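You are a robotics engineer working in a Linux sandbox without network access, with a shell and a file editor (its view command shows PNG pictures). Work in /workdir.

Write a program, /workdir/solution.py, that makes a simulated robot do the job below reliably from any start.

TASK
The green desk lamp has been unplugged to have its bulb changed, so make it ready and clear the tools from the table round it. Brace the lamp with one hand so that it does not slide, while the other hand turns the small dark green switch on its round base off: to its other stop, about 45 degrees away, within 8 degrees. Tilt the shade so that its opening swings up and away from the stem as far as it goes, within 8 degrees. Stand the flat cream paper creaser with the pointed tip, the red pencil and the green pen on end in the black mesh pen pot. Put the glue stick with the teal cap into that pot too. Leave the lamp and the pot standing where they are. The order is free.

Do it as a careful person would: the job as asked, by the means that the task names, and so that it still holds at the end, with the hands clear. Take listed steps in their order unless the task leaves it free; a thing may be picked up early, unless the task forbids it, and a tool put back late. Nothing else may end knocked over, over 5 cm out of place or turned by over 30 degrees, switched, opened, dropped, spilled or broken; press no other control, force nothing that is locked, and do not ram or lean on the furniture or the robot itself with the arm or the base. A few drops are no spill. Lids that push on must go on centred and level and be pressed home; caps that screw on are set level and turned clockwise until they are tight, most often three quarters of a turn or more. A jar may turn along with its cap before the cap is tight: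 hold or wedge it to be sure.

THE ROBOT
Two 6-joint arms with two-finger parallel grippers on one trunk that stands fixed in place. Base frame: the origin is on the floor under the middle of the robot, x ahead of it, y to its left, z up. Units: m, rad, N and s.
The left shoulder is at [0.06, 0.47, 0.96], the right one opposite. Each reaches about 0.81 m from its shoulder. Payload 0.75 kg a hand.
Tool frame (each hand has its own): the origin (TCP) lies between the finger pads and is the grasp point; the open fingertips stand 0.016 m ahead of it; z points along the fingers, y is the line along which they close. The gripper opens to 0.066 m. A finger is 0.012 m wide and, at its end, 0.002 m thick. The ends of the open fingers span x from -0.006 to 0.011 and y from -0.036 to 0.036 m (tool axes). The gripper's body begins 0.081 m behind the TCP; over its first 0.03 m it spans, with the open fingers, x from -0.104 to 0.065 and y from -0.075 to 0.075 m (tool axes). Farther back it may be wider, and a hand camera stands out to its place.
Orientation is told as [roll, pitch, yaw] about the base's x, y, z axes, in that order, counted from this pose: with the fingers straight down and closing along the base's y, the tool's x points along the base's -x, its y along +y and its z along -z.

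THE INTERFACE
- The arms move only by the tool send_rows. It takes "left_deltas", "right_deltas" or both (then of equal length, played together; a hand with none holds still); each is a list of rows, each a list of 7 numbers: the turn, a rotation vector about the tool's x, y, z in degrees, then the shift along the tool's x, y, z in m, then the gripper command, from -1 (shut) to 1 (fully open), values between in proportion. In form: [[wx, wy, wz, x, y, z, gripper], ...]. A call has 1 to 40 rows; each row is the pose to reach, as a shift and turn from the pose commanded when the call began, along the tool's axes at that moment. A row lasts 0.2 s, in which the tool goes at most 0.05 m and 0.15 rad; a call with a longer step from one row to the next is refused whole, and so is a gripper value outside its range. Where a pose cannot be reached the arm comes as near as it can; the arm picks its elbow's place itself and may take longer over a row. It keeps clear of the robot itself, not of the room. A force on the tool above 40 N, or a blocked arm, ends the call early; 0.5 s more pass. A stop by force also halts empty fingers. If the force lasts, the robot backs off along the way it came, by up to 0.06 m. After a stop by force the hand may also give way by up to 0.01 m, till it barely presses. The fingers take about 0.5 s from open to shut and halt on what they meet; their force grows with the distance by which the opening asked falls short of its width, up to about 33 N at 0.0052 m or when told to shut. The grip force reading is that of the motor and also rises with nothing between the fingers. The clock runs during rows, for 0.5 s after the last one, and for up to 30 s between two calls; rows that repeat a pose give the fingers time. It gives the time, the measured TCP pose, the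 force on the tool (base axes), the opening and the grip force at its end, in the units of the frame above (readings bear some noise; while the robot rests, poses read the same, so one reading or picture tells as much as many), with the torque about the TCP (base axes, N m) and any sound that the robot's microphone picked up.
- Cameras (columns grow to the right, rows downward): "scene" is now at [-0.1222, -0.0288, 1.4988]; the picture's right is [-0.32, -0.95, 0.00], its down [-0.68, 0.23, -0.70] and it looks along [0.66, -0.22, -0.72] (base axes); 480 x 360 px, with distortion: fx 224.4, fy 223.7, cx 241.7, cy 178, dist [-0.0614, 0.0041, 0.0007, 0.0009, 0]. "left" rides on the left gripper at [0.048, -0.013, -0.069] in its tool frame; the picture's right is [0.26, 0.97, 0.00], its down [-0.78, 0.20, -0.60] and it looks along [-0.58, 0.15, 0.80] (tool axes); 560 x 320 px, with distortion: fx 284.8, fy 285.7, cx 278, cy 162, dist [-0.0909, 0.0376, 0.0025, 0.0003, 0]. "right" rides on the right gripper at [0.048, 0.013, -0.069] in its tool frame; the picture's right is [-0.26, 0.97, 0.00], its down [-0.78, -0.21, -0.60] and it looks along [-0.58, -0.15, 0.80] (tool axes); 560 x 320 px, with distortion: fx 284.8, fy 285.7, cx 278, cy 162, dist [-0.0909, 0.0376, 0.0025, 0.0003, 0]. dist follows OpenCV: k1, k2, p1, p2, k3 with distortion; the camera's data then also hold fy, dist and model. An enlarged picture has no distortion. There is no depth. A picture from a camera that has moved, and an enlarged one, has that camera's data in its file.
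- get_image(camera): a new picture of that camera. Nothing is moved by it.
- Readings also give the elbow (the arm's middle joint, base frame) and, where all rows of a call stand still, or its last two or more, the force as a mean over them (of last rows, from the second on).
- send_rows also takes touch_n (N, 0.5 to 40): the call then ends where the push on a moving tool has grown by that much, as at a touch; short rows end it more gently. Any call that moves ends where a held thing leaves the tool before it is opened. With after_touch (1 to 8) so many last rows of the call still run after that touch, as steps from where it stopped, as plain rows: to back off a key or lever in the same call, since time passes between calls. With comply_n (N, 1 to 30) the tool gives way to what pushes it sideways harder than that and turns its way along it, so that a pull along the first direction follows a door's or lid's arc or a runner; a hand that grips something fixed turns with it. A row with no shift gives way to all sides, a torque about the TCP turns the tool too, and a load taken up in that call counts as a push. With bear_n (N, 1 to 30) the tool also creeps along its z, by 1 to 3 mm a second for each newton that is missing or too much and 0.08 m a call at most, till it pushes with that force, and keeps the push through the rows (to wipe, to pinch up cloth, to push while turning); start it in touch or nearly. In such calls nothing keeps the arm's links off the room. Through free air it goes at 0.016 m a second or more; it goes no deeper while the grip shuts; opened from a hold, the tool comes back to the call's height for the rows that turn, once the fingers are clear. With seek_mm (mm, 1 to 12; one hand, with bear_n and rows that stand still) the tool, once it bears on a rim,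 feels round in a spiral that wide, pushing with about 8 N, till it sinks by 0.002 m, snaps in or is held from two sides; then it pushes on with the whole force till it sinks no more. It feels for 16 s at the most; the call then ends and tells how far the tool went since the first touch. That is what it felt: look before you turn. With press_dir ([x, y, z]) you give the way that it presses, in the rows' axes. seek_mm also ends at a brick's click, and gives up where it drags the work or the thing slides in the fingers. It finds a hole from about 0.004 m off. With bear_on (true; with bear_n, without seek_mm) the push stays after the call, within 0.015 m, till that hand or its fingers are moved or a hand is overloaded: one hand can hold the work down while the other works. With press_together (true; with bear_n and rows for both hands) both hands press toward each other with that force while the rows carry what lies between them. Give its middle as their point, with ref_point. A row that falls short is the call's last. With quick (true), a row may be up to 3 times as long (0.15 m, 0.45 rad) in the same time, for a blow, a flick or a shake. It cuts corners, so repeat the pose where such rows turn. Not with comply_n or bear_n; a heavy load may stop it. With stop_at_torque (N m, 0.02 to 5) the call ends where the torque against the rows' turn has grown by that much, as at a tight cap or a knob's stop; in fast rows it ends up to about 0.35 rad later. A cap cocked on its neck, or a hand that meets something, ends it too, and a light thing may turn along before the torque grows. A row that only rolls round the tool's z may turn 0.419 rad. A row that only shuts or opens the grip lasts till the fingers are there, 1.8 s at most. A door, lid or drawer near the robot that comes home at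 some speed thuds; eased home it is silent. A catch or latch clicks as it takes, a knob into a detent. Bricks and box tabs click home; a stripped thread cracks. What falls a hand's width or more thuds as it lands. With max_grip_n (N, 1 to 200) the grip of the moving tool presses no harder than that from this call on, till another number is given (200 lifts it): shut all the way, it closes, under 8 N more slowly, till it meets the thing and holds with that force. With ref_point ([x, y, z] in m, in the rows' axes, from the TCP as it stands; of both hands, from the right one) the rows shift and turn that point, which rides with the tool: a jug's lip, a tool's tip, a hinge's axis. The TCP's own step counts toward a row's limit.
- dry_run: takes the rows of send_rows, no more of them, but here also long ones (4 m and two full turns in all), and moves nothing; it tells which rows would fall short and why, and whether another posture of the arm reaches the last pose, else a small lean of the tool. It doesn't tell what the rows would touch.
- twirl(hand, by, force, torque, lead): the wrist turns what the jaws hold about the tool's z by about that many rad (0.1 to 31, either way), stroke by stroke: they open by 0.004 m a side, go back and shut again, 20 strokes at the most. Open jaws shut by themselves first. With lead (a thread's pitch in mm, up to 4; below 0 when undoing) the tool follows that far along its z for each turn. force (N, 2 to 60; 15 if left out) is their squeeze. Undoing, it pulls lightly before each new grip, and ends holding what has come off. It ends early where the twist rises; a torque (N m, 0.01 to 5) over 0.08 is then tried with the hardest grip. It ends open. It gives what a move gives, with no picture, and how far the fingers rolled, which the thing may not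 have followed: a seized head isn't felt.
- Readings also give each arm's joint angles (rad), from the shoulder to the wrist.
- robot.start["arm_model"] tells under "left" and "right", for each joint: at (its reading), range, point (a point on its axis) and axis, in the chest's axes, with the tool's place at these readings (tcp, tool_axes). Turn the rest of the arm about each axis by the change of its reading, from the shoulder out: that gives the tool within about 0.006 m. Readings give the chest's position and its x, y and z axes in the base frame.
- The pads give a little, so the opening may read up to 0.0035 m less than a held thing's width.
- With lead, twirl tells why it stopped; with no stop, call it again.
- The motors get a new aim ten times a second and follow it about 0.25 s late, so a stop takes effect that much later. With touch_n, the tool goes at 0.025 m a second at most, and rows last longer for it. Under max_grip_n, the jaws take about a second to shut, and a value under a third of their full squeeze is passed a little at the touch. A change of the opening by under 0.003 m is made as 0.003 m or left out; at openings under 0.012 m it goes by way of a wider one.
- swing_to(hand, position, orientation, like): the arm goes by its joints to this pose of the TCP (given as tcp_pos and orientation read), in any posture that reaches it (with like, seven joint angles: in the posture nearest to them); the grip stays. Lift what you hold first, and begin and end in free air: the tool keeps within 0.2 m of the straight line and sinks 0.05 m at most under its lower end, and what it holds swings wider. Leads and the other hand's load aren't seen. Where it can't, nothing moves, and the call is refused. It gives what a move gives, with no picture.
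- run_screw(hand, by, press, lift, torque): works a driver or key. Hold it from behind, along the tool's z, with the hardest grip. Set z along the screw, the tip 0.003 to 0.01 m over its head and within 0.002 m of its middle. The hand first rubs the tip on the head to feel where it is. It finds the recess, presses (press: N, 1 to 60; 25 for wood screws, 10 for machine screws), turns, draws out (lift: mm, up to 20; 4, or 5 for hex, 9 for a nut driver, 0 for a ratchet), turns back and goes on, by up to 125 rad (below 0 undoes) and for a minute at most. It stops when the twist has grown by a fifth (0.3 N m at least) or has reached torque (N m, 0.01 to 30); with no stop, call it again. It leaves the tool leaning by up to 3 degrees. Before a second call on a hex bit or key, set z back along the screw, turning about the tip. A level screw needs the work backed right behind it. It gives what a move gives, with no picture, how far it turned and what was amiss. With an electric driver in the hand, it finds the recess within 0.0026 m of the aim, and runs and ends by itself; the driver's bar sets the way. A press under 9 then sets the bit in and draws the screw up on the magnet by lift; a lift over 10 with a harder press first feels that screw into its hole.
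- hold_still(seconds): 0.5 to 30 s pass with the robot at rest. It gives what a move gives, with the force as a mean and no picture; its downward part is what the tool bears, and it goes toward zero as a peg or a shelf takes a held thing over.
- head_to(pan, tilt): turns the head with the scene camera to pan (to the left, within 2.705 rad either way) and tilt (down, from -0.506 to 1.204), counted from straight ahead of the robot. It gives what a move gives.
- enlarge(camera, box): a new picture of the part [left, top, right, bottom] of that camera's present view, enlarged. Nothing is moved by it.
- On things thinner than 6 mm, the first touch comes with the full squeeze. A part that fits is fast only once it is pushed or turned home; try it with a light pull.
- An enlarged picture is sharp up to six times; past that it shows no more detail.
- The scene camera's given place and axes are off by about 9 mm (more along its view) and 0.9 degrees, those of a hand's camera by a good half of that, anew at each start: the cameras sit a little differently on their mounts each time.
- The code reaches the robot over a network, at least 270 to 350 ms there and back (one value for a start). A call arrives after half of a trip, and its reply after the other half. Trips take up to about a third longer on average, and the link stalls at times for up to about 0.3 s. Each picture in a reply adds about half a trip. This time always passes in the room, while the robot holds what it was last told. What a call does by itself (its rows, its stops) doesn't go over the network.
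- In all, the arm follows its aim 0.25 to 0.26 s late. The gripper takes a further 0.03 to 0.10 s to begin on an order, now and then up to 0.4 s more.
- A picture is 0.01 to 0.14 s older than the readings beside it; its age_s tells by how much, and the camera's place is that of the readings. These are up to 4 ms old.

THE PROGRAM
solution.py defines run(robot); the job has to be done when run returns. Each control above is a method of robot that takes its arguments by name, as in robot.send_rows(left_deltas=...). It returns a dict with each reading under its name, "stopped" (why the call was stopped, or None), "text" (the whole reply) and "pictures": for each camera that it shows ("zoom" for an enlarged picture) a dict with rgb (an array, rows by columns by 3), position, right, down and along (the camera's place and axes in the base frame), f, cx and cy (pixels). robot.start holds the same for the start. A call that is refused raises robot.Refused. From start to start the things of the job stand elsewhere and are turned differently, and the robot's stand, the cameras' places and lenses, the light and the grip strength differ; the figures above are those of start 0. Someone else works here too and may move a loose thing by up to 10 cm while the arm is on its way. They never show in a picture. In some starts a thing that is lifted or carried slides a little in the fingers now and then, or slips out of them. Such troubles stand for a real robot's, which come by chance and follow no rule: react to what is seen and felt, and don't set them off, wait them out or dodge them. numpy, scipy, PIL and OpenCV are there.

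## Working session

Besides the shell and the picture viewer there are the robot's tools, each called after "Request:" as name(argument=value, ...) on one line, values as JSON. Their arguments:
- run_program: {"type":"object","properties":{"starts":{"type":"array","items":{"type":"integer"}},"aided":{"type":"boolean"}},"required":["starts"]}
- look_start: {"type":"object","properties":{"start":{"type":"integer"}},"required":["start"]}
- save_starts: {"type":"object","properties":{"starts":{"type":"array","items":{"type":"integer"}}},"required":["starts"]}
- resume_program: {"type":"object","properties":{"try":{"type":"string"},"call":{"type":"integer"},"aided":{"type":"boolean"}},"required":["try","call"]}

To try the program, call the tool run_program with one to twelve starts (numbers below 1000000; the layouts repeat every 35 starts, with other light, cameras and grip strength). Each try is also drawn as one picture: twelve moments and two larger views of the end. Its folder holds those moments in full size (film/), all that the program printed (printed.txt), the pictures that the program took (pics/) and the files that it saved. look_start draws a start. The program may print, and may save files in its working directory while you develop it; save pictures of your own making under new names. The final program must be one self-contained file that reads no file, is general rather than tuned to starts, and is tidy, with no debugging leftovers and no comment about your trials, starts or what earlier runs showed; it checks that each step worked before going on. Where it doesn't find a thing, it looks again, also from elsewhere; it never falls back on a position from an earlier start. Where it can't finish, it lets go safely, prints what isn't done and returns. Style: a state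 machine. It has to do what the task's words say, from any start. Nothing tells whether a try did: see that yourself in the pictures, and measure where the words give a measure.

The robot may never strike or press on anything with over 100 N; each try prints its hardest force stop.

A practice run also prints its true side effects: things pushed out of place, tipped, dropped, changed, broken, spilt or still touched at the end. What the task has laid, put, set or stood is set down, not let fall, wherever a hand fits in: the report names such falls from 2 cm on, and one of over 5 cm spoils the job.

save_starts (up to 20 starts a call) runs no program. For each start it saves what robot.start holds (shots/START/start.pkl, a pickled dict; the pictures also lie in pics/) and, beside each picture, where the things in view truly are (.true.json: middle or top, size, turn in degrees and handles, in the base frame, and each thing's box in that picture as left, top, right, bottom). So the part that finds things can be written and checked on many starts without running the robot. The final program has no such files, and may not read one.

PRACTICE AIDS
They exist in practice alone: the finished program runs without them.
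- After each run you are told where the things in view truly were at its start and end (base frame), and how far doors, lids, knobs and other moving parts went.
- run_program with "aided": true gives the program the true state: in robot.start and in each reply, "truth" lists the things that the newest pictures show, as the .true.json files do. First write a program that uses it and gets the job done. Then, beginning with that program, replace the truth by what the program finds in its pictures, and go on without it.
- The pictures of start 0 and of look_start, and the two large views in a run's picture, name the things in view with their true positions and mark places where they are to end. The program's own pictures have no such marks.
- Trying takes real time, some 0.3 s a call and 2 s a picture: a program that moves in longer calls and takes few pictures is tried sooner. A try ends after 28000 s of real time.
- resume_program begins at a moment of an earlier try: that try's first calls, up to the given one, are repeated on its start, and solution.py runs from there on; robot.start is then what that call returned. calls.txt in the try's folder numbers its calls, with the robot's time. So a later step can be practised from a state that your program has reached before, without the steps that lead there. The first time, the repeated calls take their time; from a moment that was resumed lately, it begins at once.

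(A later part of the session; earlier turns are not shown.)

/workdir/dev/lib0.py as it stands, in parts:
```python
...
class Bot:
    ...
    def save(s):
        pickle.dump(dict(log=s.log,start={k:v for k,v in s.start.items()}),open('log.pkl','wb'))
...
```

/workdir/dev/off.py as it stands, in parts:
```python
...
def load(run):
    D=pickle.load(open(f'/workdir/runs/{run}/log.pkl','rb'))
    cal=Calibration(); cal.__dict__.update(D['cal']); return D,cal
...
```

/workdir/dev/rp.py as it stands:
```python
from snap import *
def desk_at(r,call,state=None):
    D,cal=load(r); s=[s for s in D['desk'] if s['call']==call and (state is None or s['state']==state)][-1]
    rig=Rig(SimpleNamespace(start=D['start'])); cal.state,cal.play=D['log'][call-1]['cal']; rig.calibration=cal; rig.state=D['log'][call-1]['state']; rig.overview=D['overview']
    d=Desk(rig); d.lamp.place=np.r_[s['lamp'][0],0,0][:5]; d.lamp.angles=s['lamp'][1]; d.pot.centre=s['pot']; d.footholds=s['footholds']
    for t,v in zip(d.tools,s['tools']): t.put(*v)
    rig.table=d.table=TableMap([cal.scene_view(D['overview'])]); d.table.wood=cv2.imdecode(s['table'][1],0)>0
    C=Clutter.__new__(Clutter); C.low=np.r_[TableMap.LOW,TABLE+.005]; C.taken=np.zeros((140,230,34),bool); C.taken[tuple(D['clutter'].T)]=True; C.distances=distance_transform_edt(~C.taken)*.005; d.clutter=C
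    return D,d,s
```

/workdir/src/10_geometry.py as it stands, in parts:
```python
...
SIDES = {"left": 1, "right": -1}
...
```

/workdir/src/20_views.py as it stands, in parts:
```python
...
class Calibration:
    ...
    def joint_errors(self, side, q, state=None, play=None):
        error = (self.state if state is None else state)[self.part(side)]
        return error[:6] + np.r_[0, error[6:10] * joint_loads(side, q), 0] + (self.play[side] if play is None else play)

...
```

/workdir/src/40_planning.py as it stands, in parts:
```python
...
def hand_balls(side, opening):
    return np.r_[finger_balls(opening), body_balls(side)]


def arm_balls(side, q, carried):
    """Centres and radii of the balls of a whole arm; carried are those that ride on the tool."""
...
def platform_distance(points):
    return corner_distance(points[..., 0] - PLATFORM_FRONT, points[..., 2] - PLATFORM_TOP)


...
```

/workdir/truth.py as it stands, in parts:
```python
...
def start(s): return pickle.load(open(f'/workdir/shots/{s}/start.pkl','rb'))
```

Request:
run_program(starts=[268,269,270,271,272,273,274,275,276,277,278,279])

```text
start 268: the program ran to its end; ended at 795 s after 270 calls; force stops 0; side effects: none; picture: runs/031_start268/film.png
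truly, at the start (base frame, m): green desk lamp middle [0.491, -0.1, 0.939], turned -176.0 degrees; lamp shade middle [0.469, -0.064, 1.063], turned to 0.1 degrees (shut -35.0, open 20.0); bone folder middle [0.462, -0.268, 0.752], turned -33.0 degrees; pen pot middle [0.447, 0.174, 0.799], turned 137.0 degrees; pencil middle [0.32, 0.236, 0.754], turned 103.0 degrees; pen middle [0.345, 0.015, 0.755], turned -78.0 degrees; glue stick middle [0.271, -0.187, 0.798], turned 131.0 degrees
truly, at the end (base frame, m): green desk lamp middle [0.489, -0.099, 0.939], turned -177.0 degrees; lamp switch middle [0.562, -0.069, 0.782], turned to -0.0 degrees (shut 0.0, open 45.0); lamp shade middle [0.465, -0.034, 1.095], turned to -34.7 degrees (shut -35.0, open 20.0); bone folder middle [0.432, 0.156, 0.828], turned 101.0 degrees; pen pot middle [0.447, 0.174, 0.799], turned 138.0 degrees; pencil middle [0.456, 0.204, 0.839], turned -85.0 degrees; pen middle [0.448, 0.168, 0.813], turned -87.0 degrees; glue stick middle [0.468, 0.165, 0.802], turned 80.0 degrees
truly, parts that move: lamp shade turns from -35 (shut) to 20 (open) degrees: 0.1 at the start, -35 to 0.7 on the way, -34.7 at the end; lamp switch turns from 0 (shut) to 45 (open) degrees: 45 at the start, 0 to 45 on the way, -0 at the end; glue gun switch slides from 0 (shut) to 7 (open) mm: 0 at the start, 0 to 0 on the way, 0 at the end; glue gun trigger slides from 0 (shut) to 12 (open) mm: -0 at the start, -0 to -0 on the way, -0 at the end
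Setback in take: the fingers missed the pencil.
The job is done.

start 269: the program ran to its end; ended at 731 s after 251 calls; force stops 0; side effects: none; picture: runs/031_start269/film.png
truly, at the start (base frame, m): green desk lamp middle [0.573, -0.056, 0.943], turned 162.0 degrees; lamp shade middle [0.566, -0.01, 1.063], turned to 1.7 degrees (shut -35.0, open 20.0); bone folder middle [0.447, -0.293, 0.752], turned -140.0 degrees; pen pot middle [0.366, 0.233, 0.799], turned 170.0 degrees; pencil middle [0.354, 0.133, 0.754], turned -173.0 degrees; pen middle [0.36, 0.029, 0.755], turned -81.0 degrees; glue stick middle [0.384, -0.107, 0.798], turned -15.0 degrees
truly, at the end (base frame, m): green desk lamp middle [0.573, -0.052, 0.944], turned 162.0 degrees; lamp switch middle [0.649, -0.059, 0.785], turned to -0.0 degrees (shut 0.0, open 45.0); lamp shade middle [0.578, 0.027, 1.096], turned to -34.7 degrees (shut -35.0, open 20.0); bone folder middle [0.367, 0.208, 0.833], turned -106.0 degrees; pen pot middle [0.366, 0.233, 0.799], turned 170.0 degrees; pencil middle [0.347, 0.217, 0.83], turned -89.0 degrees; pen middle [0.361, 0.24, 0.813], turned 2.0 degrees; glue stick middle [0.362, 0.256, 0.802], turned 103.0 degrees
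truly, parts that move: lamp shade turns from -35 (shut) to 20 (open) degrees: 1.7 at the start, -35 to 2.5 on the way, -34.7 at the end; lamp switch turns from 0 (shut) to 45 (open) degrees: 45 at the start, 0 to 45 on the way, -0 at the end; glue gun trigger slides from 0 (shut) to 12 (open) mm: -0 at the start, -0 to -0 on the way, -0 at the end; glue gun switch slides from 0 (shut) to 7 (open) mm: 0 at the start, 0 to 0 on the way, 0 at the end
Setback in take: the fingers missed the pen.
The job is done.

start 270: the program ran to its end; ended at 745 s after 261 calls; force stops 0; side effects: none; picture: runs/031_start270/film.png
truly, at the start (base frame, m): green desk lamp middle [0.53, -0.063, 0.939], turned -90.0 degrees; lamp shade middle [0.492, -0.083, 1.063], turned to 0.0 degrees (shut -35.0, open 20.0); bone folder middle [0.49, -0.293, 0.752], turned -103.0 degrees; pen pot middle [0.442, 0.28, 0.799], turned -65.0 degrees; pencil middle [0.318, 0.27, 0.754], turned -57.0 degrees; pen middle [0.343, 0.1, 0.755], turned 46.0 degrees; glue stick middle [0.34, -0.107, 0.798], turned 171.0 degrees
truly, at the end (base frame, m): green desk lamp middle [0.53, -0.063, 0.939], turned -90.0 degrees; lamp shade middle [0.464, -0.082, 1.094], turned to -34.0 degrees (shut -35.0, open 20.0); bone folder middle [0.458, 0.274, 0.829], turned 105.0 degrees; pen pot middle [0.442, 0.28, 0.799], turned -65.0 degrees; pencil middle [0.419, 0.295, 0.834], turned -39.0 degrees; pen middle [0.445, 0.278, 0.813], turned 121.0 degrees; glue stick middle [0.435, 0.262, 0.803], turned -163.0 degrees
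truly, parts that move: lamp shade turns from -35 (shut) to 20 (open) degrees: 0 at the start, -34.2 to 0.6 on the way, -34 at the end; lamp switch turns from 0 (shut) to 45 (open) degrees: 45 at the start, 0 to 45 on the way, -0 at the end; glue gun trigger slides from 0 (shut) to 12 (open) mm: -0 at the start, -0 to -0 on the way, -0 at the end
The job is done.

start 271: the program ran to its end; ended at 802 s after 270 calls; force stops 0; side effects: none; picture: runs/031_start271/film.png
truly, at the start (base frame, m): green desk lamp middle [0.567, -0.13, 0.939], turned 16.0 degrees; lamp switch middle [0.506, -0.166, 0.79], turned to 45.0 degrees (shut 0.0, open 45.0); lamp shade middle [0.597, -0.161, 1.063], turned to 0.1 degrees (shut -35.0, open 20.0); bone folder middle [0.505, -0.337, 0.752], turned 18.0 degrees; pen pot middle [0.531, 0.043, 0.799], turned -18.0 degrees; pencil middle [0.388, 0.251, 0.754], turned 98.0 degrees; pen middle [0.373, -0.06, 0.755], turned -35.0 degrees; glue stick middle [0.375, -0.175, 0.798], turned 180.0 degrees
truly, at the end (base frame, m): green desk lamp middle [0.568, -0.129, 0.939], turned 20.0 degrees; lamp switch middle [0.506, -0.178, 0.782], turned to -0.0 degrees (shut 0.0, open 45.0); lamp shade middle [0.609, -0.185, 1.095], turned to -34.7 degrees (shut -35.0, open 20.0); bone folder middle [0.516, 0.036, 0.829], turned -31.0 degrees; pen pot middle [0.531, 0.043, 0.799], turned -18.0 degrees; pencil middle [0.541, 0.06, 0.839], turned 150.0 degrees; pen middle [0.534, 0.047, 0.813], turned -145.0 degrees; glue stick middle [0.55, 0.035, 0.802], turned 23.0 degrees
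truly, parts that move: lamp switch turns from 0 (shut) to 45 (open) degrees: 45 at the start, -0 to 45 on the way, -0 at the end; lamp shade turns from -35 (shut) to 20 (open) degrees: 0.1 at the start, -35 to 0.7 on the way, -34.7 at the end; glue gun switch slides from 0 (shut) to 7 (open) mm: 0 at the start, 0 to 0 on the way, 0 at the end; glue gun trigger slides from 0 (shut) to 12 (open) mm: -0 at the start, -0 to -0 on the way, -0 at the end
The job is done.

start 272: the program ran to its end; ended at 760 s after 271 calls; force stops 0; side effects: none; picture: runs/031_start272/film.png
truly, at the start (base frame, m): green desk lamp middle [0.534, -0.059, 0.939], turned -96.0 degrees; lamp switch middle [0.524, 0.011, 0.79], turned to 45.0 degrees (shut 0.0, open 45.0); lamp shade middle [0.494, -0.075, 1.063], turned to 0.0 degrees (shut -35.0, open 20.0); bone folder middle [0.497, -0.311, 0.752], turned -107.0 degrees; pen pot middle [0.382, 0.305, 0.799], turned -95.0 degrees; pencil middle [0.449, 0.122, 0.754], turned 158.0 degrees; pen middle [0.314, -0.01, 0.755], turned -102.0 degrees; glue stick middle [0.404, -0.042, 0.798], turned -130.0 degrees
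truly, at the end (base frame, m): green desk lamp middle [0.531, -0.06, 0.939], turned -99.0 degrees; lamp shade middle [0.462, -0.069, 1.095], turned to -34.8 degrees (shut -35.0, open 20.0); bone folder middle [0.403, 0.287, 0.839], turned -64.0 degrees; pen pot middle [0.382, 0.305, 0.799], turned -95.0 degrees; pencil middle [0.402, 0.311, 0.827], turned 155.0 degrees; pen middle [0.381, 0.301, 0.813], turned 61.0 degrees; glue stick middle [0.361, 0.303, 0.802], turned -174.0 degrees
truly, parts that move: lamp switch turns from 0 (shut) to 45 (open) degrees: 45 at the start, 0 to 45 on the way, -0 at the end; lamp shade turns from -35 (shut) to 20 (open) degrees: 0 at the start, -35 to 0.6 on the way, -34.8 at the end; glue gun trigger slides from 0 (shut) to 12 (open) mm: -0 at the start, -0 to -0 on the way, -0 at the end
The job is done.

start 273: the program ran to its end; ended at 768 s after 268 calls; force stops 0; side effects: none; picture: runs/031_start273/film.png
truly, at the start (base frame, m): green desk lamp middle [0.53, -0.03, 0.939], turned -90.0 degrees; lamp switch middle [0.512, 0.039, 0.79], turned to 45.0 degrees (shut 0.0, open 45.0); lamp shade middle [0.492, -0.05, 1.063], turned to 0.1 degrees (shut -35.0, open 20.0); bone folder middle [0.448, -0.231, 0.752], turned 19.0 degrees; pen pot middle [0.454, 0.19, 0.799], turned -143.0 degrees; pencil middle [0.292, 0.314, 0.754], turned 89.0 degrees; pen middle [0.361, -0.003, 0.755], turned -42.0 degrees; glue stick middle [0.416, -0.128, 0.798], turned -160.0 degrees
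truly, at the end (base frame, m): green desk lamp middle [0.53, -0.031, 0.939], turned -91.0 degrees; lamp switch middle [0.505, 0.044, 0.782], turned to -0.0 degrees (shut 0.0, open 45.0); lamp shade middle [0.463, -0.049, 1.095], turned to -34.3 degrees (shut -35.0, open 20.0); bone folder middle [0.447, 0.161, 0.837], turned 91.0 degrees; pen pot middle [0.454, 0.19, 0.799], turned -143.0 degrees; pencil middle [0.436, 0.187, 0.826], turned 48.0 degrees; pen middle [0.455, 0.183, 0.812], turned 128.0 degrees; glue stick middle [0.473, 0.201, 0.802], turned 9.0 degrees
truly, parts that move: lamp switch turns from 0 (shut) to 45 (open) degrees: 45 at the start, 0 to 45 on the way, -0 at the end; lamp shade turns from -35 (shut) to 20 (open) degrees: 0.1 at the start, -34.9 to 0.7 on the way, -34.3 at the end; glue gun switch slides from 0 (shut) to 7 (open) mm: 0 at the start, 0 to 0 on the way, 0 at the end
The job is done.

start 274: the program ran to its end; ended at 939 s after 330 calls; force stops 0; side effects: none; picture: runs/031_start274/film.png
truly, at the start (base frame, m): green desk lamp middle [0.53, -0.03, 0.939], turned -90.0 degrees; lamp shade middle [0.492, -0.05, 1.063], turned to 0.1 degrees (shut -35.0, open 20.0); bone folder middle [0.4, -0.245, 0.752], turned 165.0 degrees; pen pot middle [0.469, 0.26, 0.799], turned -57.0 degrees; pencil middle [0.344, 0.263, 0.754], turned -60.0 degrees; pen middle [0.34, -0.141, 0.755], turned 9.0 degrees; glue stick middle [0.449, -0.159, 0.798], turned 152.0 degrees
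truly, at the end (base frame, m): green desk lamp middle [0.53, -0.031, 0.939], turned -91.0 degrees; lamp switch middle [0.505, 0.044, 0.782], turned to -0.0 degrees (shut 0.0, open 45.0); lamp shade middle [0.463, -0.049, 1.094], turned to -33.4 degrees (shut -35.0, open 20.0); bone folder middle [0.449, 0.238, 0.837], turned -138.0 degrees; pen pot middle [0.469, 0.26, 0.799], turned -57.0 degrees; pencil middle [0.443, 0.254, 0.834], turned 46.0 degrees; pen middle [0.473, 0.255, 0.812], turned 106.0 degrees; glue stick middle [0.485, 0.271, 0.802], turned 42.0 degrees
truly, parts that move: lamp shade turns from -35 (shut) to 20 (open) degrees: 0.1 at the start, -35 to 0.7 on the way, -33.4 at the end; lamp switch turns from 0 (shut) to 45 (open) degrees: 45 at the start, 0 to 45 on the way, -0 at the end; glue gun trigger slides from 0 (shut) to 12 (open) mm: -0 at the start, -0 to -0 on the way, -0 at the end
Setback in reach: the pen is not where it was.
The job is done.

start 275: the program ran to its end; ended at 855 s after 296 calls; force stops 0; side effects: none; picture: runs/031_start275/film.png
truly, at the start (base frame, m): green desk lamp middle [0.468, -0.084, 0.939], turned 149.0 degrees; lamp switch middle [0.536, -0.104, 0.79], turned to 45.0 degrees (shut 0.0, open 45.0); lamp shade middle [0.47, -0.041, 1.063], turned to 0.1 degrees (shut -35.0, open 20.0); bone folder middle [0.3, -0.319, 0.752], turned -107.0 degrees; pen pot middle [0.38, 0.184, 0.799], turned -121.0 degrees; pencil middle [0.318, 0.311, 0.754], turned -179.0 degrees; pen middle [0.267, 0.111, 0.755], turned 81.0 degrees; glue stick middle [0.307, 0.002, 0.798], turned 50.0 degrees
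truly, at the end (base frame, m): green desk lamp middle [0.466, -0.082, 0.939], turned 149.0 degrees; lamp switch middle [0.544, -0.098, 0.782], turned to -0.0 degrees (shut 0.0, open 45.0); lamp shade middle [0.484, -0.015, 1.095], turned to -34.6 degrees (shut -35.0, open 20.0); bone folder middle [0.398, 0.186, 0.829], turned 46.0 degrees; pen pot middle [0.38, 0.184, 0.799], turned -120.0 degrees; pencil middle [0.378, 0.167, 0.826], turned -72.0 degrees; pen middle [0.366, 0.168, 0.817], turned 124.0 degrees; glue stick middle [0.385, 0.206, 0.803], turned 167.0 degrees
truly, parts that move: lamp switch turns from 0 (shut) to 45 (open) degrees: 45 at the start, 0 to 45 on the way, -0 at the end; lamp shade turns from -35 (shut) to 20 (open) degrees: 0.1 at the start, -35 to 0.7 on the way, -34.6 at the end; glue gun switch slides from 0 (shut) to 7 (open) mm: 0 at the start, 0 to 0 on the way, 0 at the end; glue gun trigger slides from 0 (shut) to 12 (open) mm: -0 at the start, -0 to -0 on the way, -0 at the end
Setback in take: the right arm was stopped: out of reach.
Setback in take: the right arm was stopped: out of reach.
Setback in take: the right arm was stopped: out of reach.
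The job is done.

start 276: the program ran to its end; ended at 846 s after 291 calls; force stops 0; side effects: none; picture: runs/031_start276/film.png
truly, at the start (base frame, m): green desk lamp middle [0.425, -0.015, 0.939], turned 179.0 degrees; lamp shade middle [0.406, 0.023, 1.063], turned to 0.1 degrees (shut -35.0, open 20.0); bone folder middle [0.293, -0.256, 0.752], turned 65.0 degrees; pen pot middle [0.463, 0.152, 0.799], turned 88.0 degrees; pencil middle [0.36, 0.238, 0.754], turned 62.0 degrees; pen middle [0.303, 0.115, 0.755], turned -160.0 degrees; glue stick middle [0.394, -0.216, 0.798], turned -139.0 degrees
truly, at the end (base frame, m): green desk lamp middle [0.423, -0.013, 0.939], turned 179.0 degrees; lamp switch middle [0.498, 0.011, 0.782], turned to -0.0 degrees (shut 0.0, open 45.0); lamp shade middle [0.405, 0.055, 1.095], turned to -34.6 degrees (shut -35.0, open 20.0); bone folder middle [0.448, 0.15, 0.83], turned -129.0 degrees; pen pot middle [0.463, 0.152, 0.799], turned 88.0 degrees; pencil middle [0.475, 0.168, 0.827], turned 93.0 degrees; pen middle [0.467, 0.146, 0.813], turned -46.0 degrees; glue stick middle [0.461, 0.129, 0.803], turned 141.0 degrees
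truly, parts that move: lamp shade turns from -35 (shut) to 20 (open) degrees: 0.1 at the start, -35 to 0.7 on the way, -34.6 at the end; lamp switch turns from 0 (shut) to 45 (open) degrees: 45 at the start, 0 to 45 on the way, -0 at the end; glue gun trigger slides from 0 (shut) to 12 (open) mm: -0 at the start, -0 to -0 on the way, -0 at the end
The job is done.

start 277: the program ran to its end; ended at 932 s after 312 calls; force stops 0; side effects: none; picture: runs/031_start277/film.png
truly, at the start (base frame, m): green desk lamp middle [0.48, -0.03, 0.939], turned -90.0 degrees; lamp switch middle [0.462, 0.039, 0.79], turned to 45.0 degrees (shut 0.0, open 45.0); lamp shade middle [0.442, -0.05, 1.063], turned to 0.1 degrees (shut -35.0, open 20.0); bone folder middle [0.465, -0.234, 0.752], turned 102.0 degrees; pen pot middle [0.387, 0.228, 0.799], turned 81.0 degrees; pencil middle [0.396, 0.128, 0.754], turned 180.0 degrees; pen middle [0.309, -0.026, 0.755], turned -179.0 degrees; glue stick middle [0.259, -0.141, 0.798], turned -79.0 degrees
truly, at the end (base frame, m): green desk lamp middle [0.479, -0.032, 0.939], turned -91.0 degrees; lamp switch middle [0.454, 0.043, 0.782], turned to -0.0 degrees (shut 0.0, open 45.0); lamp shade middle [0.412, -0.05, 1.095], turned to -34.5 degrees (shut -35.0, open 20.0); bone folder middle [0.367, 0.22, 0.831], turned -99.0 degrees; pen pot middle [0.382, 0.228, 0.799], turned 83.0 degrees; pencil middle [0.409, 0.215, 0.835], turned -90.0 degrees; pen middle [0.377, 0.224, 0.814], turned -111.0 degrees; glue stick middle [0.393, 0.211, 0.802], turned 16.0 degrees
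truly, parts that move: lamp switch turns from 0 (shut) to 45 (open) degrees: 45 at the start, 0 to 45 on the way, -0 at the end; lamp shade turns from -35 (shut) to 20 (open) degrees: 0.1 at the start, -34.9 to 0.6 on the way, -34.5 at the end; glue gun trigger slides from 0 (shut) to 12 (open) mm: -0 at the start, -0 to -0 on the way, -0 at the end
The job is done.

start 278: the program ran to its end; ended at 707 s after 249 calls; force stops 0; side effects: none; picture: runs/031_start278/film.png
truly, at the start (base frame, m): green desk lamp middle [0.51, -0.012, 0.941], turned 112.0 degrees; lamp shade middle [0.539, 0.021, 1.063], turned to 1.0 degrees (shut -35.0, open 20.0); bone folder middle [0.44, -0.277, 0.752], turned -86.0 degrees; pen pot middle [0.472, 0.212, 0.799], turned -164.0 degrees; pencil middle [0.379, 0.371, 0.754], turned -15.0 degrees; pen middle [0.31, 0.074, 0.755], turned -93.0 degrees; glue stick middle [0.329, -0.03, 0.798], turned -19.0 degrees
truly, at the end (base frame, m): green desk lamp middle [0.505, -0.009, 0.941], turned 116.0 degrees; lamp shade middle [0.56, 0.039, 1.096], turned to -34.7 degrees (shut -35.0, open 20.0); bone folder middle [0.476, 0.2, 0.828], turned 147.0 degrees; pen pot middle [0.472, 0.212, 0.799], turned -164.0 degrees; pencil middle [0.451, 0.214, 0.827], turned 38.0 degrees; pen middle [0.478, 0.21, 0.812], turned 141.0 degrees; glue stick middle [0.49, 0.223, 0.802], turned 70.0 degrees
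truly, parts that move: lamp shade turns from -35 (shut) to 20 (open) degrees: 1 at the start, -35 to 1.9 on the way, -34.7 at the end; lamp switch turns from 0 (shut) to 45 (open) degrees: 45 at the start, 0 to 45 on the way, -0 at the end; glue gun trigger slides from 0 (shut) to 12 (open) mm: -0 at the start, -0 to -0 on the way, -0 at the end; glue gun switch slides from 0 (shut) to 7 (open) mm: 0 at the start, 0 to 0 on the way, 0 at the end
The job is done.

start 279: the program ran to its end; ended at 859 s after 303 calls; force stops 0; side effects: none; picture: runs/031_start279/film.png
truly, at the start (base frame, m): green desk lamp middle [0.58, -0.03, 0.939], turned -90.0 degrees; lamp switch middle [0.562, 0.039, 0.79], turned to 45.0 degrees (shut 0.0, open 45.0); lamp shade middle [0.542, -0.05, 1.063], turned to 0.1 degrees (shut -35.0, open 20.0); bone folder middle [0.516, -0.316, 0.752], turned -161.0 degrees; pen pot middle [0.484, 0.215, 0.799], turned 113.0 degrees; pencil middle [0.396, 0.22, 0.754], turned -91.0 degrees; pen middle [0.386, -0.035, 0.755], turned 43.0 degrees; glue stick middle [0.401, -0.147, 0.798], turned 135.0 degrees
truly, at the end (base frame, m): green desk lamp middle [0.58, -0.03, 0.939], turned -91.0 degrees; lamp switch middle [0.556, 0.045, 0.782], turned to -0.0 degrees (shut 0.0, open 45.0); lamp shade middle [0.514, -0.048, 1.094], turned to -33.8 degrees (shut -35.0, open 20.0); bone folder middle [0.484, 0.231, 0.83], turned -145.0 degrees; pen pot middle [0.484, 0.215, 0.799], turned 113.0 degrees; pencil middle [0.467, 0.211, 0.826], turned -20.0 degrees; pen middle [0.486, 0.21, 0.812], turned 112.0 degrees; glue stick middle [0.504, 0.226, 0.803], turned 20.0 degrees
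truly, parts that move: lamp switch turns from 0 (shut) to 45 (open) degrees: 45 at the start, 0 to 45 on the way, -0 at the end; lamp shade turns from -35 (shut) to 20 (open) degrees: 0.1 at the start, -35 to 0.8 on the way, -33.8 at the end
The job is done.
```

```bash
cd /workdir && cat > dev/setb.py <<'E'
import glob,os,sys
from PIL import Image, ImageDraw
rows=[]
for r in sys.argv[1:]:
    calls=[l.split() for l in open(f'/workdir/runs/{r}/calls.txt')]
    pics=[p for p in sorted(os.path.basename(p) for p in glob.glob(f'/workdir/runs/{r}/pics/*.png')) if not p.startswith('000')]
    pc=[int(c[0]) for c in calls if c[3] in('get_image','enlarge')]
    hs=[int(c[0]) for c in calls if c[3]=='hold_still']
    for h,msg in zip(hs,open(f'/workdir/runs/{r}/printed.txt')):
        b=[p for c,p in zip(pc,pics) if c<h][-2:]; a=[p for c,p in zip(pc,pics) if c>h][:2]
        print(r,h,msg.strip(),b,a); print('    ',' '.join(f'{c[0]}:{c[1]}:{c[3][:4]}' for c in calls[h-9:h+3])); rows.append((r,b+a))
H=270
W=Image.new('RGB',(473+3*360,H*len(rows)))
for j,(r,names) in enumerate(rows):
    x=0
    for n in names:
        im=Image.open(f'/workdir/runs/{r}/pics/{n}').convert('RGB'); s=H/im.height
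        im=im.resize((int(im.width*s),H)); ImageDraw.Draw(im).text((4,4),r[4:]+' '+n,fill='yellow'); W.paste(im,(x,j*H)); x+=im.width
W.save('/tmp/setb.png')
E
python3 dev/setb.py 031_start275 031_start268 031_start269 031_start274
```

```text
031_start275 156 Setback in take: the right arm was stopped: out of reach. ['184_right.png', '185_zoom.png'] ['193_zoom.png', '194_zoom.png']
     148:443.3:enla 149:450.1:send 150:459.2:send 151:462.2:send 152:462.6:get_ 153:463.5:enla 154:467.1:send 155:468.7:send 156:470.6:hold 157:473.8:send 158:482.7:send 159:483.8:swin
031_start275 171 Setback in take: the right arm was stopped: out of reach. ['199_right.png', '200_zoom.png'] ['209_zoom.png', '210_zoom.png']
     163:492.9:send 164:501.9:send 165:505.0:send 166:505.3:get_ 167:506.3:enla 168:509.8:send 169:511.6:send 170:513.5:send 171:515.4:hold 172:518.6:send 173:527.7:send 174:528.8:swin
031_start275 186 Setback in take: the right arm was stopped: out of reach. ['216_right.png', '217_zoom.png'] ['226_zoom.png', '227_zoom.png']
     178:537.6:send 179:546.6:send 180:549.7:send 181:550.0:get_ 182:551.0:enla 183:554.5:send 184:556.5:send 185:558.4:send 186:560.2:hold 187:563.5:send 188:572.5:send 189:573.6:swin
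031_start268 233 Setback in take: the fingers missed the pencil. ['266_left.png', '267_zoom.png'] ['276_zoom.png', '277_zoom.png']
     225:681.5:send 226:681.8:get_ 227:682.8:enla 228:686.6:send 229:688.5:send 230:691.3:send 231:693.2:send 232:695.1:send 233:697.0:hold 234:700.8:send 235:706.2:send 236:706.6:enla
031_start269 149 Setback in take: the fingers missed the pen. ['175_left.png', '176_zoom.png'] ['184_zoom.png', '185_zoom.png']
     141:446.2:send 142:452.3:send 143:452.6:get_ 144:453.6:enla 145:457.1:send 146:459.0:send 147:461.7:send 148:463.5:send 149:465.4:hold 150:468.7:send 151:474.9:send 152:475.2:enla
031_start274 174 Setback in reach: the pen is not where it was. ['207_right.png', '208_zoom.png'] ['212_zoom.png', '213_zoom.png']
     166:504.2:enla 167:505.4:enla 168:505.9:enla 169:506.5:enla 170:517.5:send 171:523.9:send 172:524.2:get_ 173:525.1:enla 174:527.5:hold 175:533.5:send 176:533.9:enla 177:534.4:enla
```

View /tmp/setb.png

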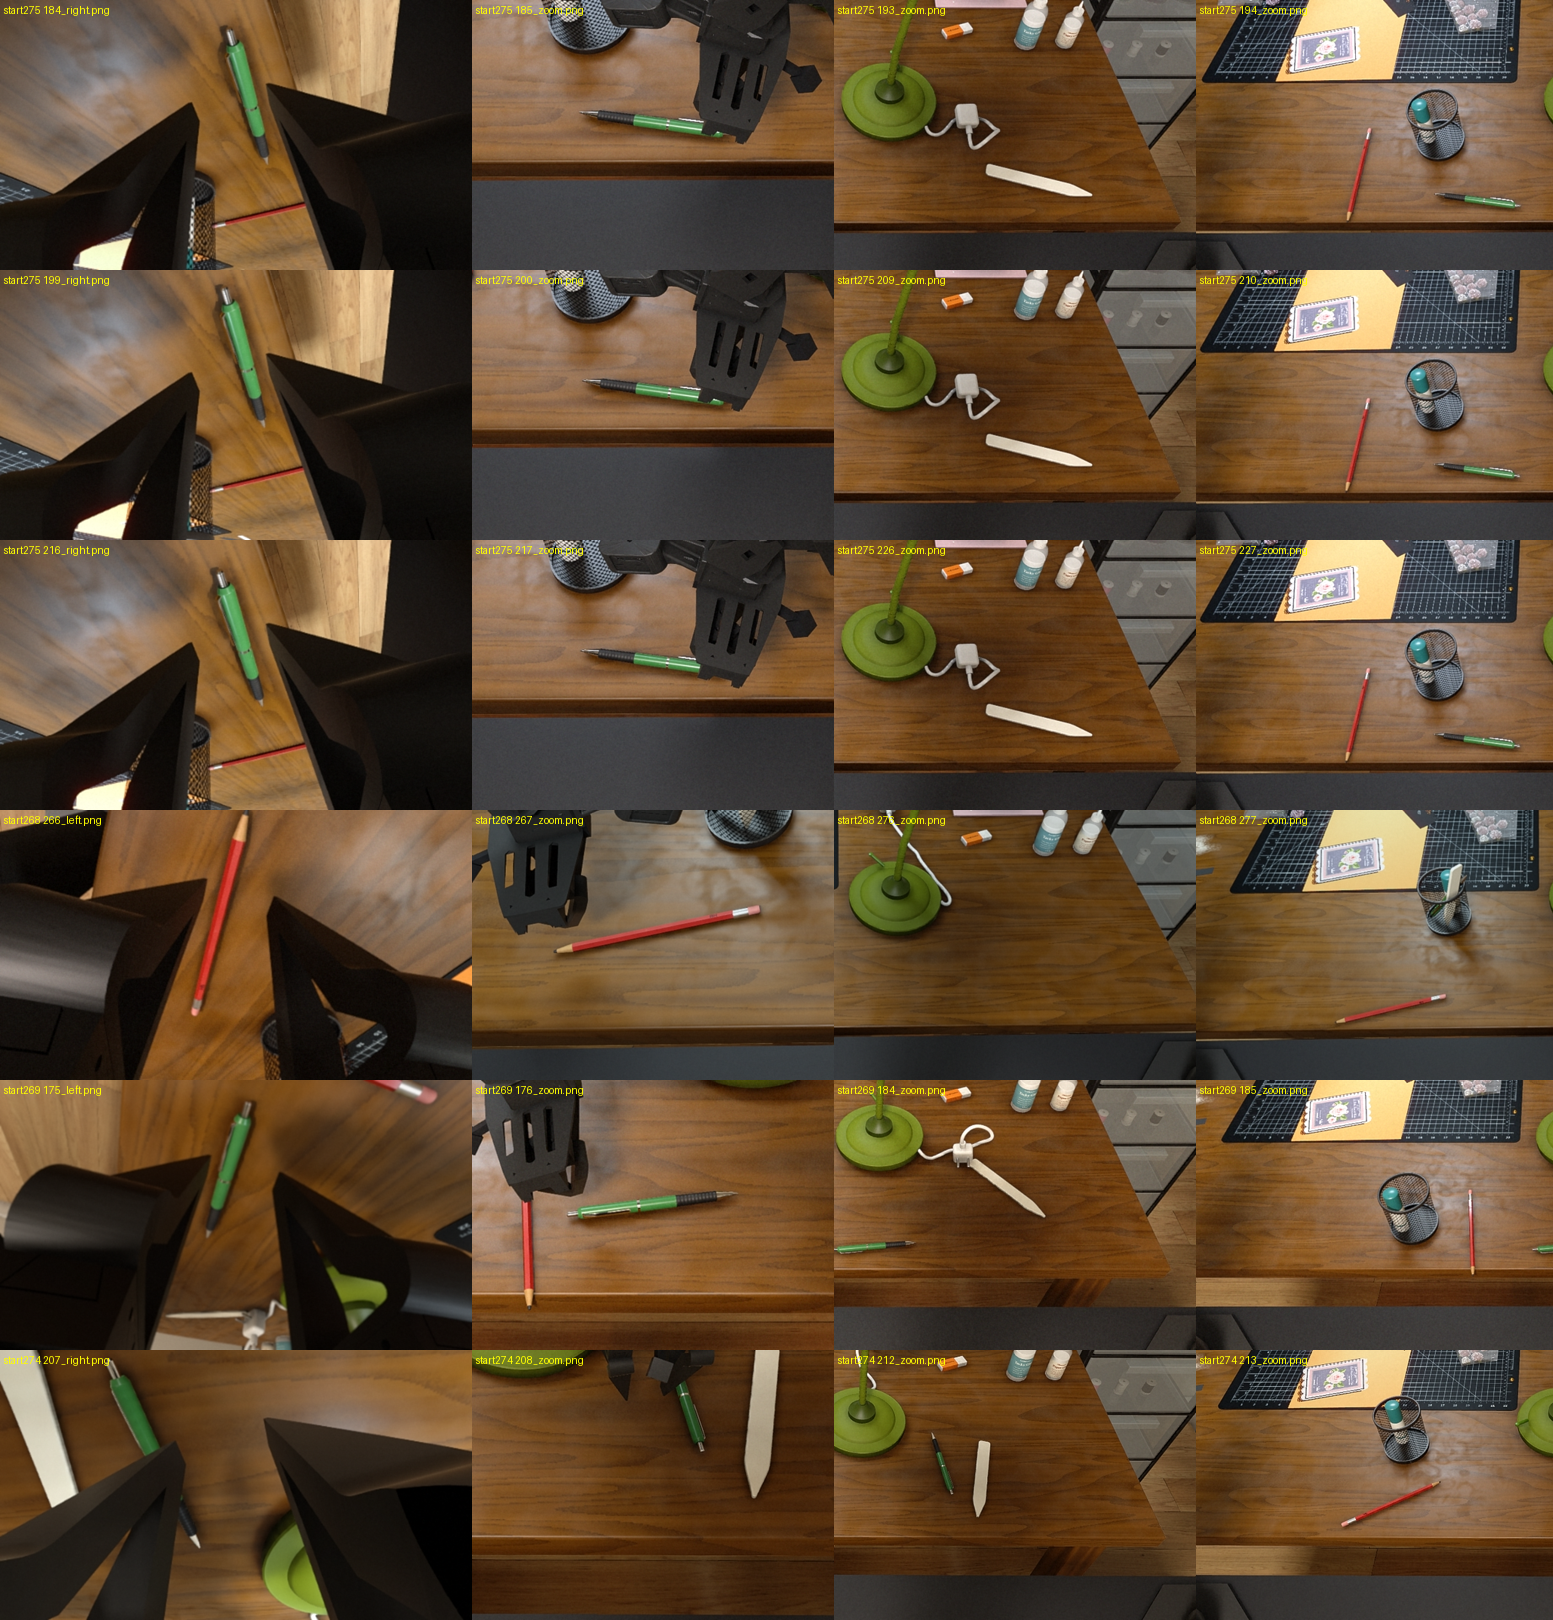

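```bash
cd /workdir && cat > solution.py <<'E'
import numpy as np
def run(robot):
    print(robot.start["text"][:1500])
    for d in ([0,0,0.01],[0,0,0.02],[0.01,0,0],[-0.01,0,0],[0,0.01,0],[0,-0.01,0]):
        print(d, robot.dry_run(right_deltas=[[0,0,0]+d+[0.0]])["text"][:400])
E
```

```text
(no output)
```

Request:
resume_program(try="031_start275", call=155, aided=true)

```text
start 275: the program ran to its end; ended at 471 s after 6 calls; force stops 0; side effects: none; picture: runs/032_start275/film.png
truly, at the start (base frame, m): green desk lamp middle [0.468, -0.084, 0.939], turned 149.0 degrees; lamp switch middle [0.536, -0.104, 0.79], turned to 45.0 degrees (shut 0.0, open 45.0); lamp shade middle [0.47, -0.041, 1.063], turned to 0.1 degrees (shut -35.0, open 20.0); bone folder middle [0.3, -0.319, 0.752], turned -107.0 degrees; pen pot middle [0.38, 0.184, 0.799], turned -121.0 degrees; pencil middle [0.318, 0.311, 0.754], turned -179.0 degrees; pen middle [0.267, 0.111, 0.755], turned 81.0 degrees; glue stick middle [0.307, 0.002, 0.798], turned 50.0 degrees
truly, at the end (base frame, m): green desk lamp middle [0.466, -0.082, 0.939], turned 149.0 degrees; lamp shade middle [0.484, -0.015, 1.095], turned to -34.6 degrees (shut -35.0, open 20.0); bone folder middle [0.3, -0.319, 0.752], turned -107.0 degrees; pen pot middle [0.38, 0.184, 0.799], turned -120.0 degrees; pencil middle [0.318, 0.311, 0.754], turned -179.0 degrees; pen middle [0.267, 0.111, 0.755], turned 81.0 degrees; glue stick middle [0.386, 0.205, 0.802], turned 168.0 degrees
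truly, parts that move: lamp switch turns from 0 (shut) to 45 (open) degrees: 45 at the start, 0 to 45 on the way, -0 at the end; lamp shade turns from -35 (shut) to 20 (open) degrees: 0.1 at the start, -35 to 0.7 on the way, -34.6 at the end; glue gun trigger slides from 0 (shut) to 12 (open) mm: -0 at the start, -0 to -0 on the way, -0 at the end
clock: 468.7
left_tcp_pos: [0.304, 0.4739, 1.1651]
left_orientation: [0.036, -0.019, 0.011]
left_ft_force: [0.8, 0.0, 0.7]
left_torque: [0.02, 0.01, -0.04]
left_opening: 0.0
left_grasp_force: 25.6
left_joint angles: [0.014, -0.333, 0.0, 1.559, -0.038, 1.899, 0.01]
left_elbow: [0.0179, 0.4711, 1.2629]
right_tcp_pos: [0.2541, 0.0693, 0.7682]
right_orientation: [-0.084, -0.249, 1.56]
right_ft_force: [-7.9, -15.2, 5.1]
right_torque: [-0.41, 0.05, 0.01]
right_opening: 0.0314
right_grasp_force: 0.0
right_joint angles: [1.225, 0.843, 0.0, 1.264, 0.003, 0.771, -0.328]
right_elbow: [0.1489, -0.222, 1.1149]
right hand out of reach, approached as far as the arm can: row 4 (row 4: the arm would meet the robot's body; short by 0.003 m and 0.0 rad)
right joints allow a turn about the tool's z of: [2.618, -0.175]
chest position: [-0.0002, -0.0001, 0.96]
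chest axes: [[1.0, 0.0, 0.0], [0.0, 1.0, 0.0], [0.0, 0.0, 1.0]]
head pan, tilt: [0.002, 0.852]
[0, 0, 0.01] right hand would fall short: row 1 (row 1: the arm would meet the robot's body; short by 0.01 m and 0.0 rad; no clear posture reaches the last pose from here; it does with the tool turned by [0.0, 0.244, 0.07] rad about the base axes)
[0, 0, 0.02] right hand would fall short: row 1 (row 1: the arm would meet the robot's body; short by 0.019 m and 0.0 rad; no clear posture reaches the last pose from here; it does with the tool turned by [0.0, 0.244, 0.07] rad about the base axes)
[0.01, 0, 0] right hand would fall short: row 1 (row 1: the arm would meet the robot's body; short by 0.01 m and 0.0 rad; no clear posture reaches the last pose from here; it does with the tool turned by [-0.262, 0.017, -0.017] rad about the base axes)
[-0.01, 0, 0] every row is in reach
[0, 0.01, 0] right hand would fall short: row 1 (row 1: the arm would meet the robot's body; short by 0.01 m and 0.0 rad; no clear posture reaches the last pose from here; it does with the tool turned by [0.0, 0.244, 0.07] rad about the base axes)
[0, -0.01, 0] every row is in reach
```

```bash
cd /workdir && cp dev/final_031.py solution.py && md5sum solution.py
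```

```text
89c343d011511ec5b559f365d5ff3051  solution.py
```

```bash
cd /workdir/dev && cat > k7.py <<'E'
from rp import *
q=np.array([1.225,0.843,1.264,0.003,0.771,-0.328])
def gap(side,q,op=0.031):
    c,r=arm_balls(side,np.atleast_2d(q),hand_balls(side,op)); g=platform_distance(c)-r
    return g.min(1),g.argmin(1),c
g,k,c=gap(-1,q); print('read posture gap',g,k,hand_balls(-1,.031)[k[0]] if k[0]<len(hand_balls(-1,.031)) else 'arm',c[0,k[0]])
rows=[]; seen=0
for p in sorted(glob.glob('/workdir/runs/0[123]*/log.pkl')):
    r=p.split('/')[-2]
    if r<'015': continue
    try: D,cal=load(r)
    except Exception: continue
    seen+=1; best=None
    for n,e in enumerate(D['log']):
        if e['control']!='send_rows': continue
        h=list(e['kw'])[0][:-7]; s=SIDES[h]; qq=rq(e,h); g,k,c=gap(s,qq,e['state'][h+'_opening'])
        cal.state,cal.play=e['cal']; gt=gap(s,qq+cal.joint_errors(s,qq),e['state'][h+'_opening'])[0]
        out='out of reach' in e['reply']['text']
        if out: print('OUT',r,n+1,h,(1000*g).round(1),(1000*gt).round(1),k,[l for l in e['reply']['text'].split('\n') if 'out of reach' in l][0][50:190])
        if best is None or g[0]<best[0]: best=(g[0],gt[0],r,n+1,h,k[0],out)
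    rows.append(best)
print(seen,'runs')
for b in sorted(rows)[:22]: print('read %.1f calibrated %.1f'%(1000*b[0],1000*b[1]),*b[2:])
E
time python3 k7.py
```

```text
read posture gap [0.] [47] [ 0.012  0.062 -0.088  0.018] [0.185 0.038 0.846]
OUT 020_start121 32 left [153.7] [154.1] [67] rm can: row 22 (row 22: the arm can't take that pose from this posture; short by 0.006 m and 0.035 rad)
OUT 020_start121 66 left [154.4] [154.9] [67] rm can: row 2 (row 2: the arm can't take that pose from this posture; short by 0.006 m and 0.052 rad)
OUT 020_start121 74 left [154.3] [154.8] [67] rm can: row 1 (row 1: the arm can't take that pose from this posture; short by 0.013 m and 0.122 rad)
64 runs
read 10.4 calibrated 14.3 022_start135 204 left 34 False
read 12.0 calibrated 19.2 030_start241 242 left 41 False
read 12.2 calibrated 14.9 017_start32 228 left 51 False
read 13.1 calibrated 20.4 029_start241 241 left 41 False
read 13.1 calibrated 22.9 030_start136 233 left 41 False
read 13.3 calibrated 15.0 017_start15 296 left 53 False
read 14.2 calibrated 12.4 020_start120 193 right 47 False
read 14.9 calibrated 20.4 017_start31 173 left 53 False
read 15.6 calibrated 23.1 016_start31 167 left 50 False
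read 15.9 calibrated 18.8 021_start122 233 left 51 False
read 16.3 calibrated 14.7 021_start123 252 left 34 False
read 16.3 calibrated 21.8 022_start136 167 left 50 False
read 17.8 calibrated 21.5 016_start32 145 left 51 False
read 17.9 calibrated 22.3 022_start137 147 left 51 False
read 22.0 calibrated 20.7 025_start153 346 left 51 False
read 22.3 calibrated 19.3 020_start118 144 left 53 False
read 23.0 calibrated 26.1 016_start24 208 left 50 False
read 23.6 calibrated 26.5 022_start164 207 left 50 False
read 24.6 calibrated 28.2 021_start129 256 left 53 False
read 25.0 calibrated 20.6 020_start119 168 left 41 False
read 25.6 calibrated 26.9 022_start131 168 right 51 False
read 25.7 calibrated 26.0 017_start26 170 right 51 False
real	0m13.766s
user	0m10.971s
sys	0m1.984s
```

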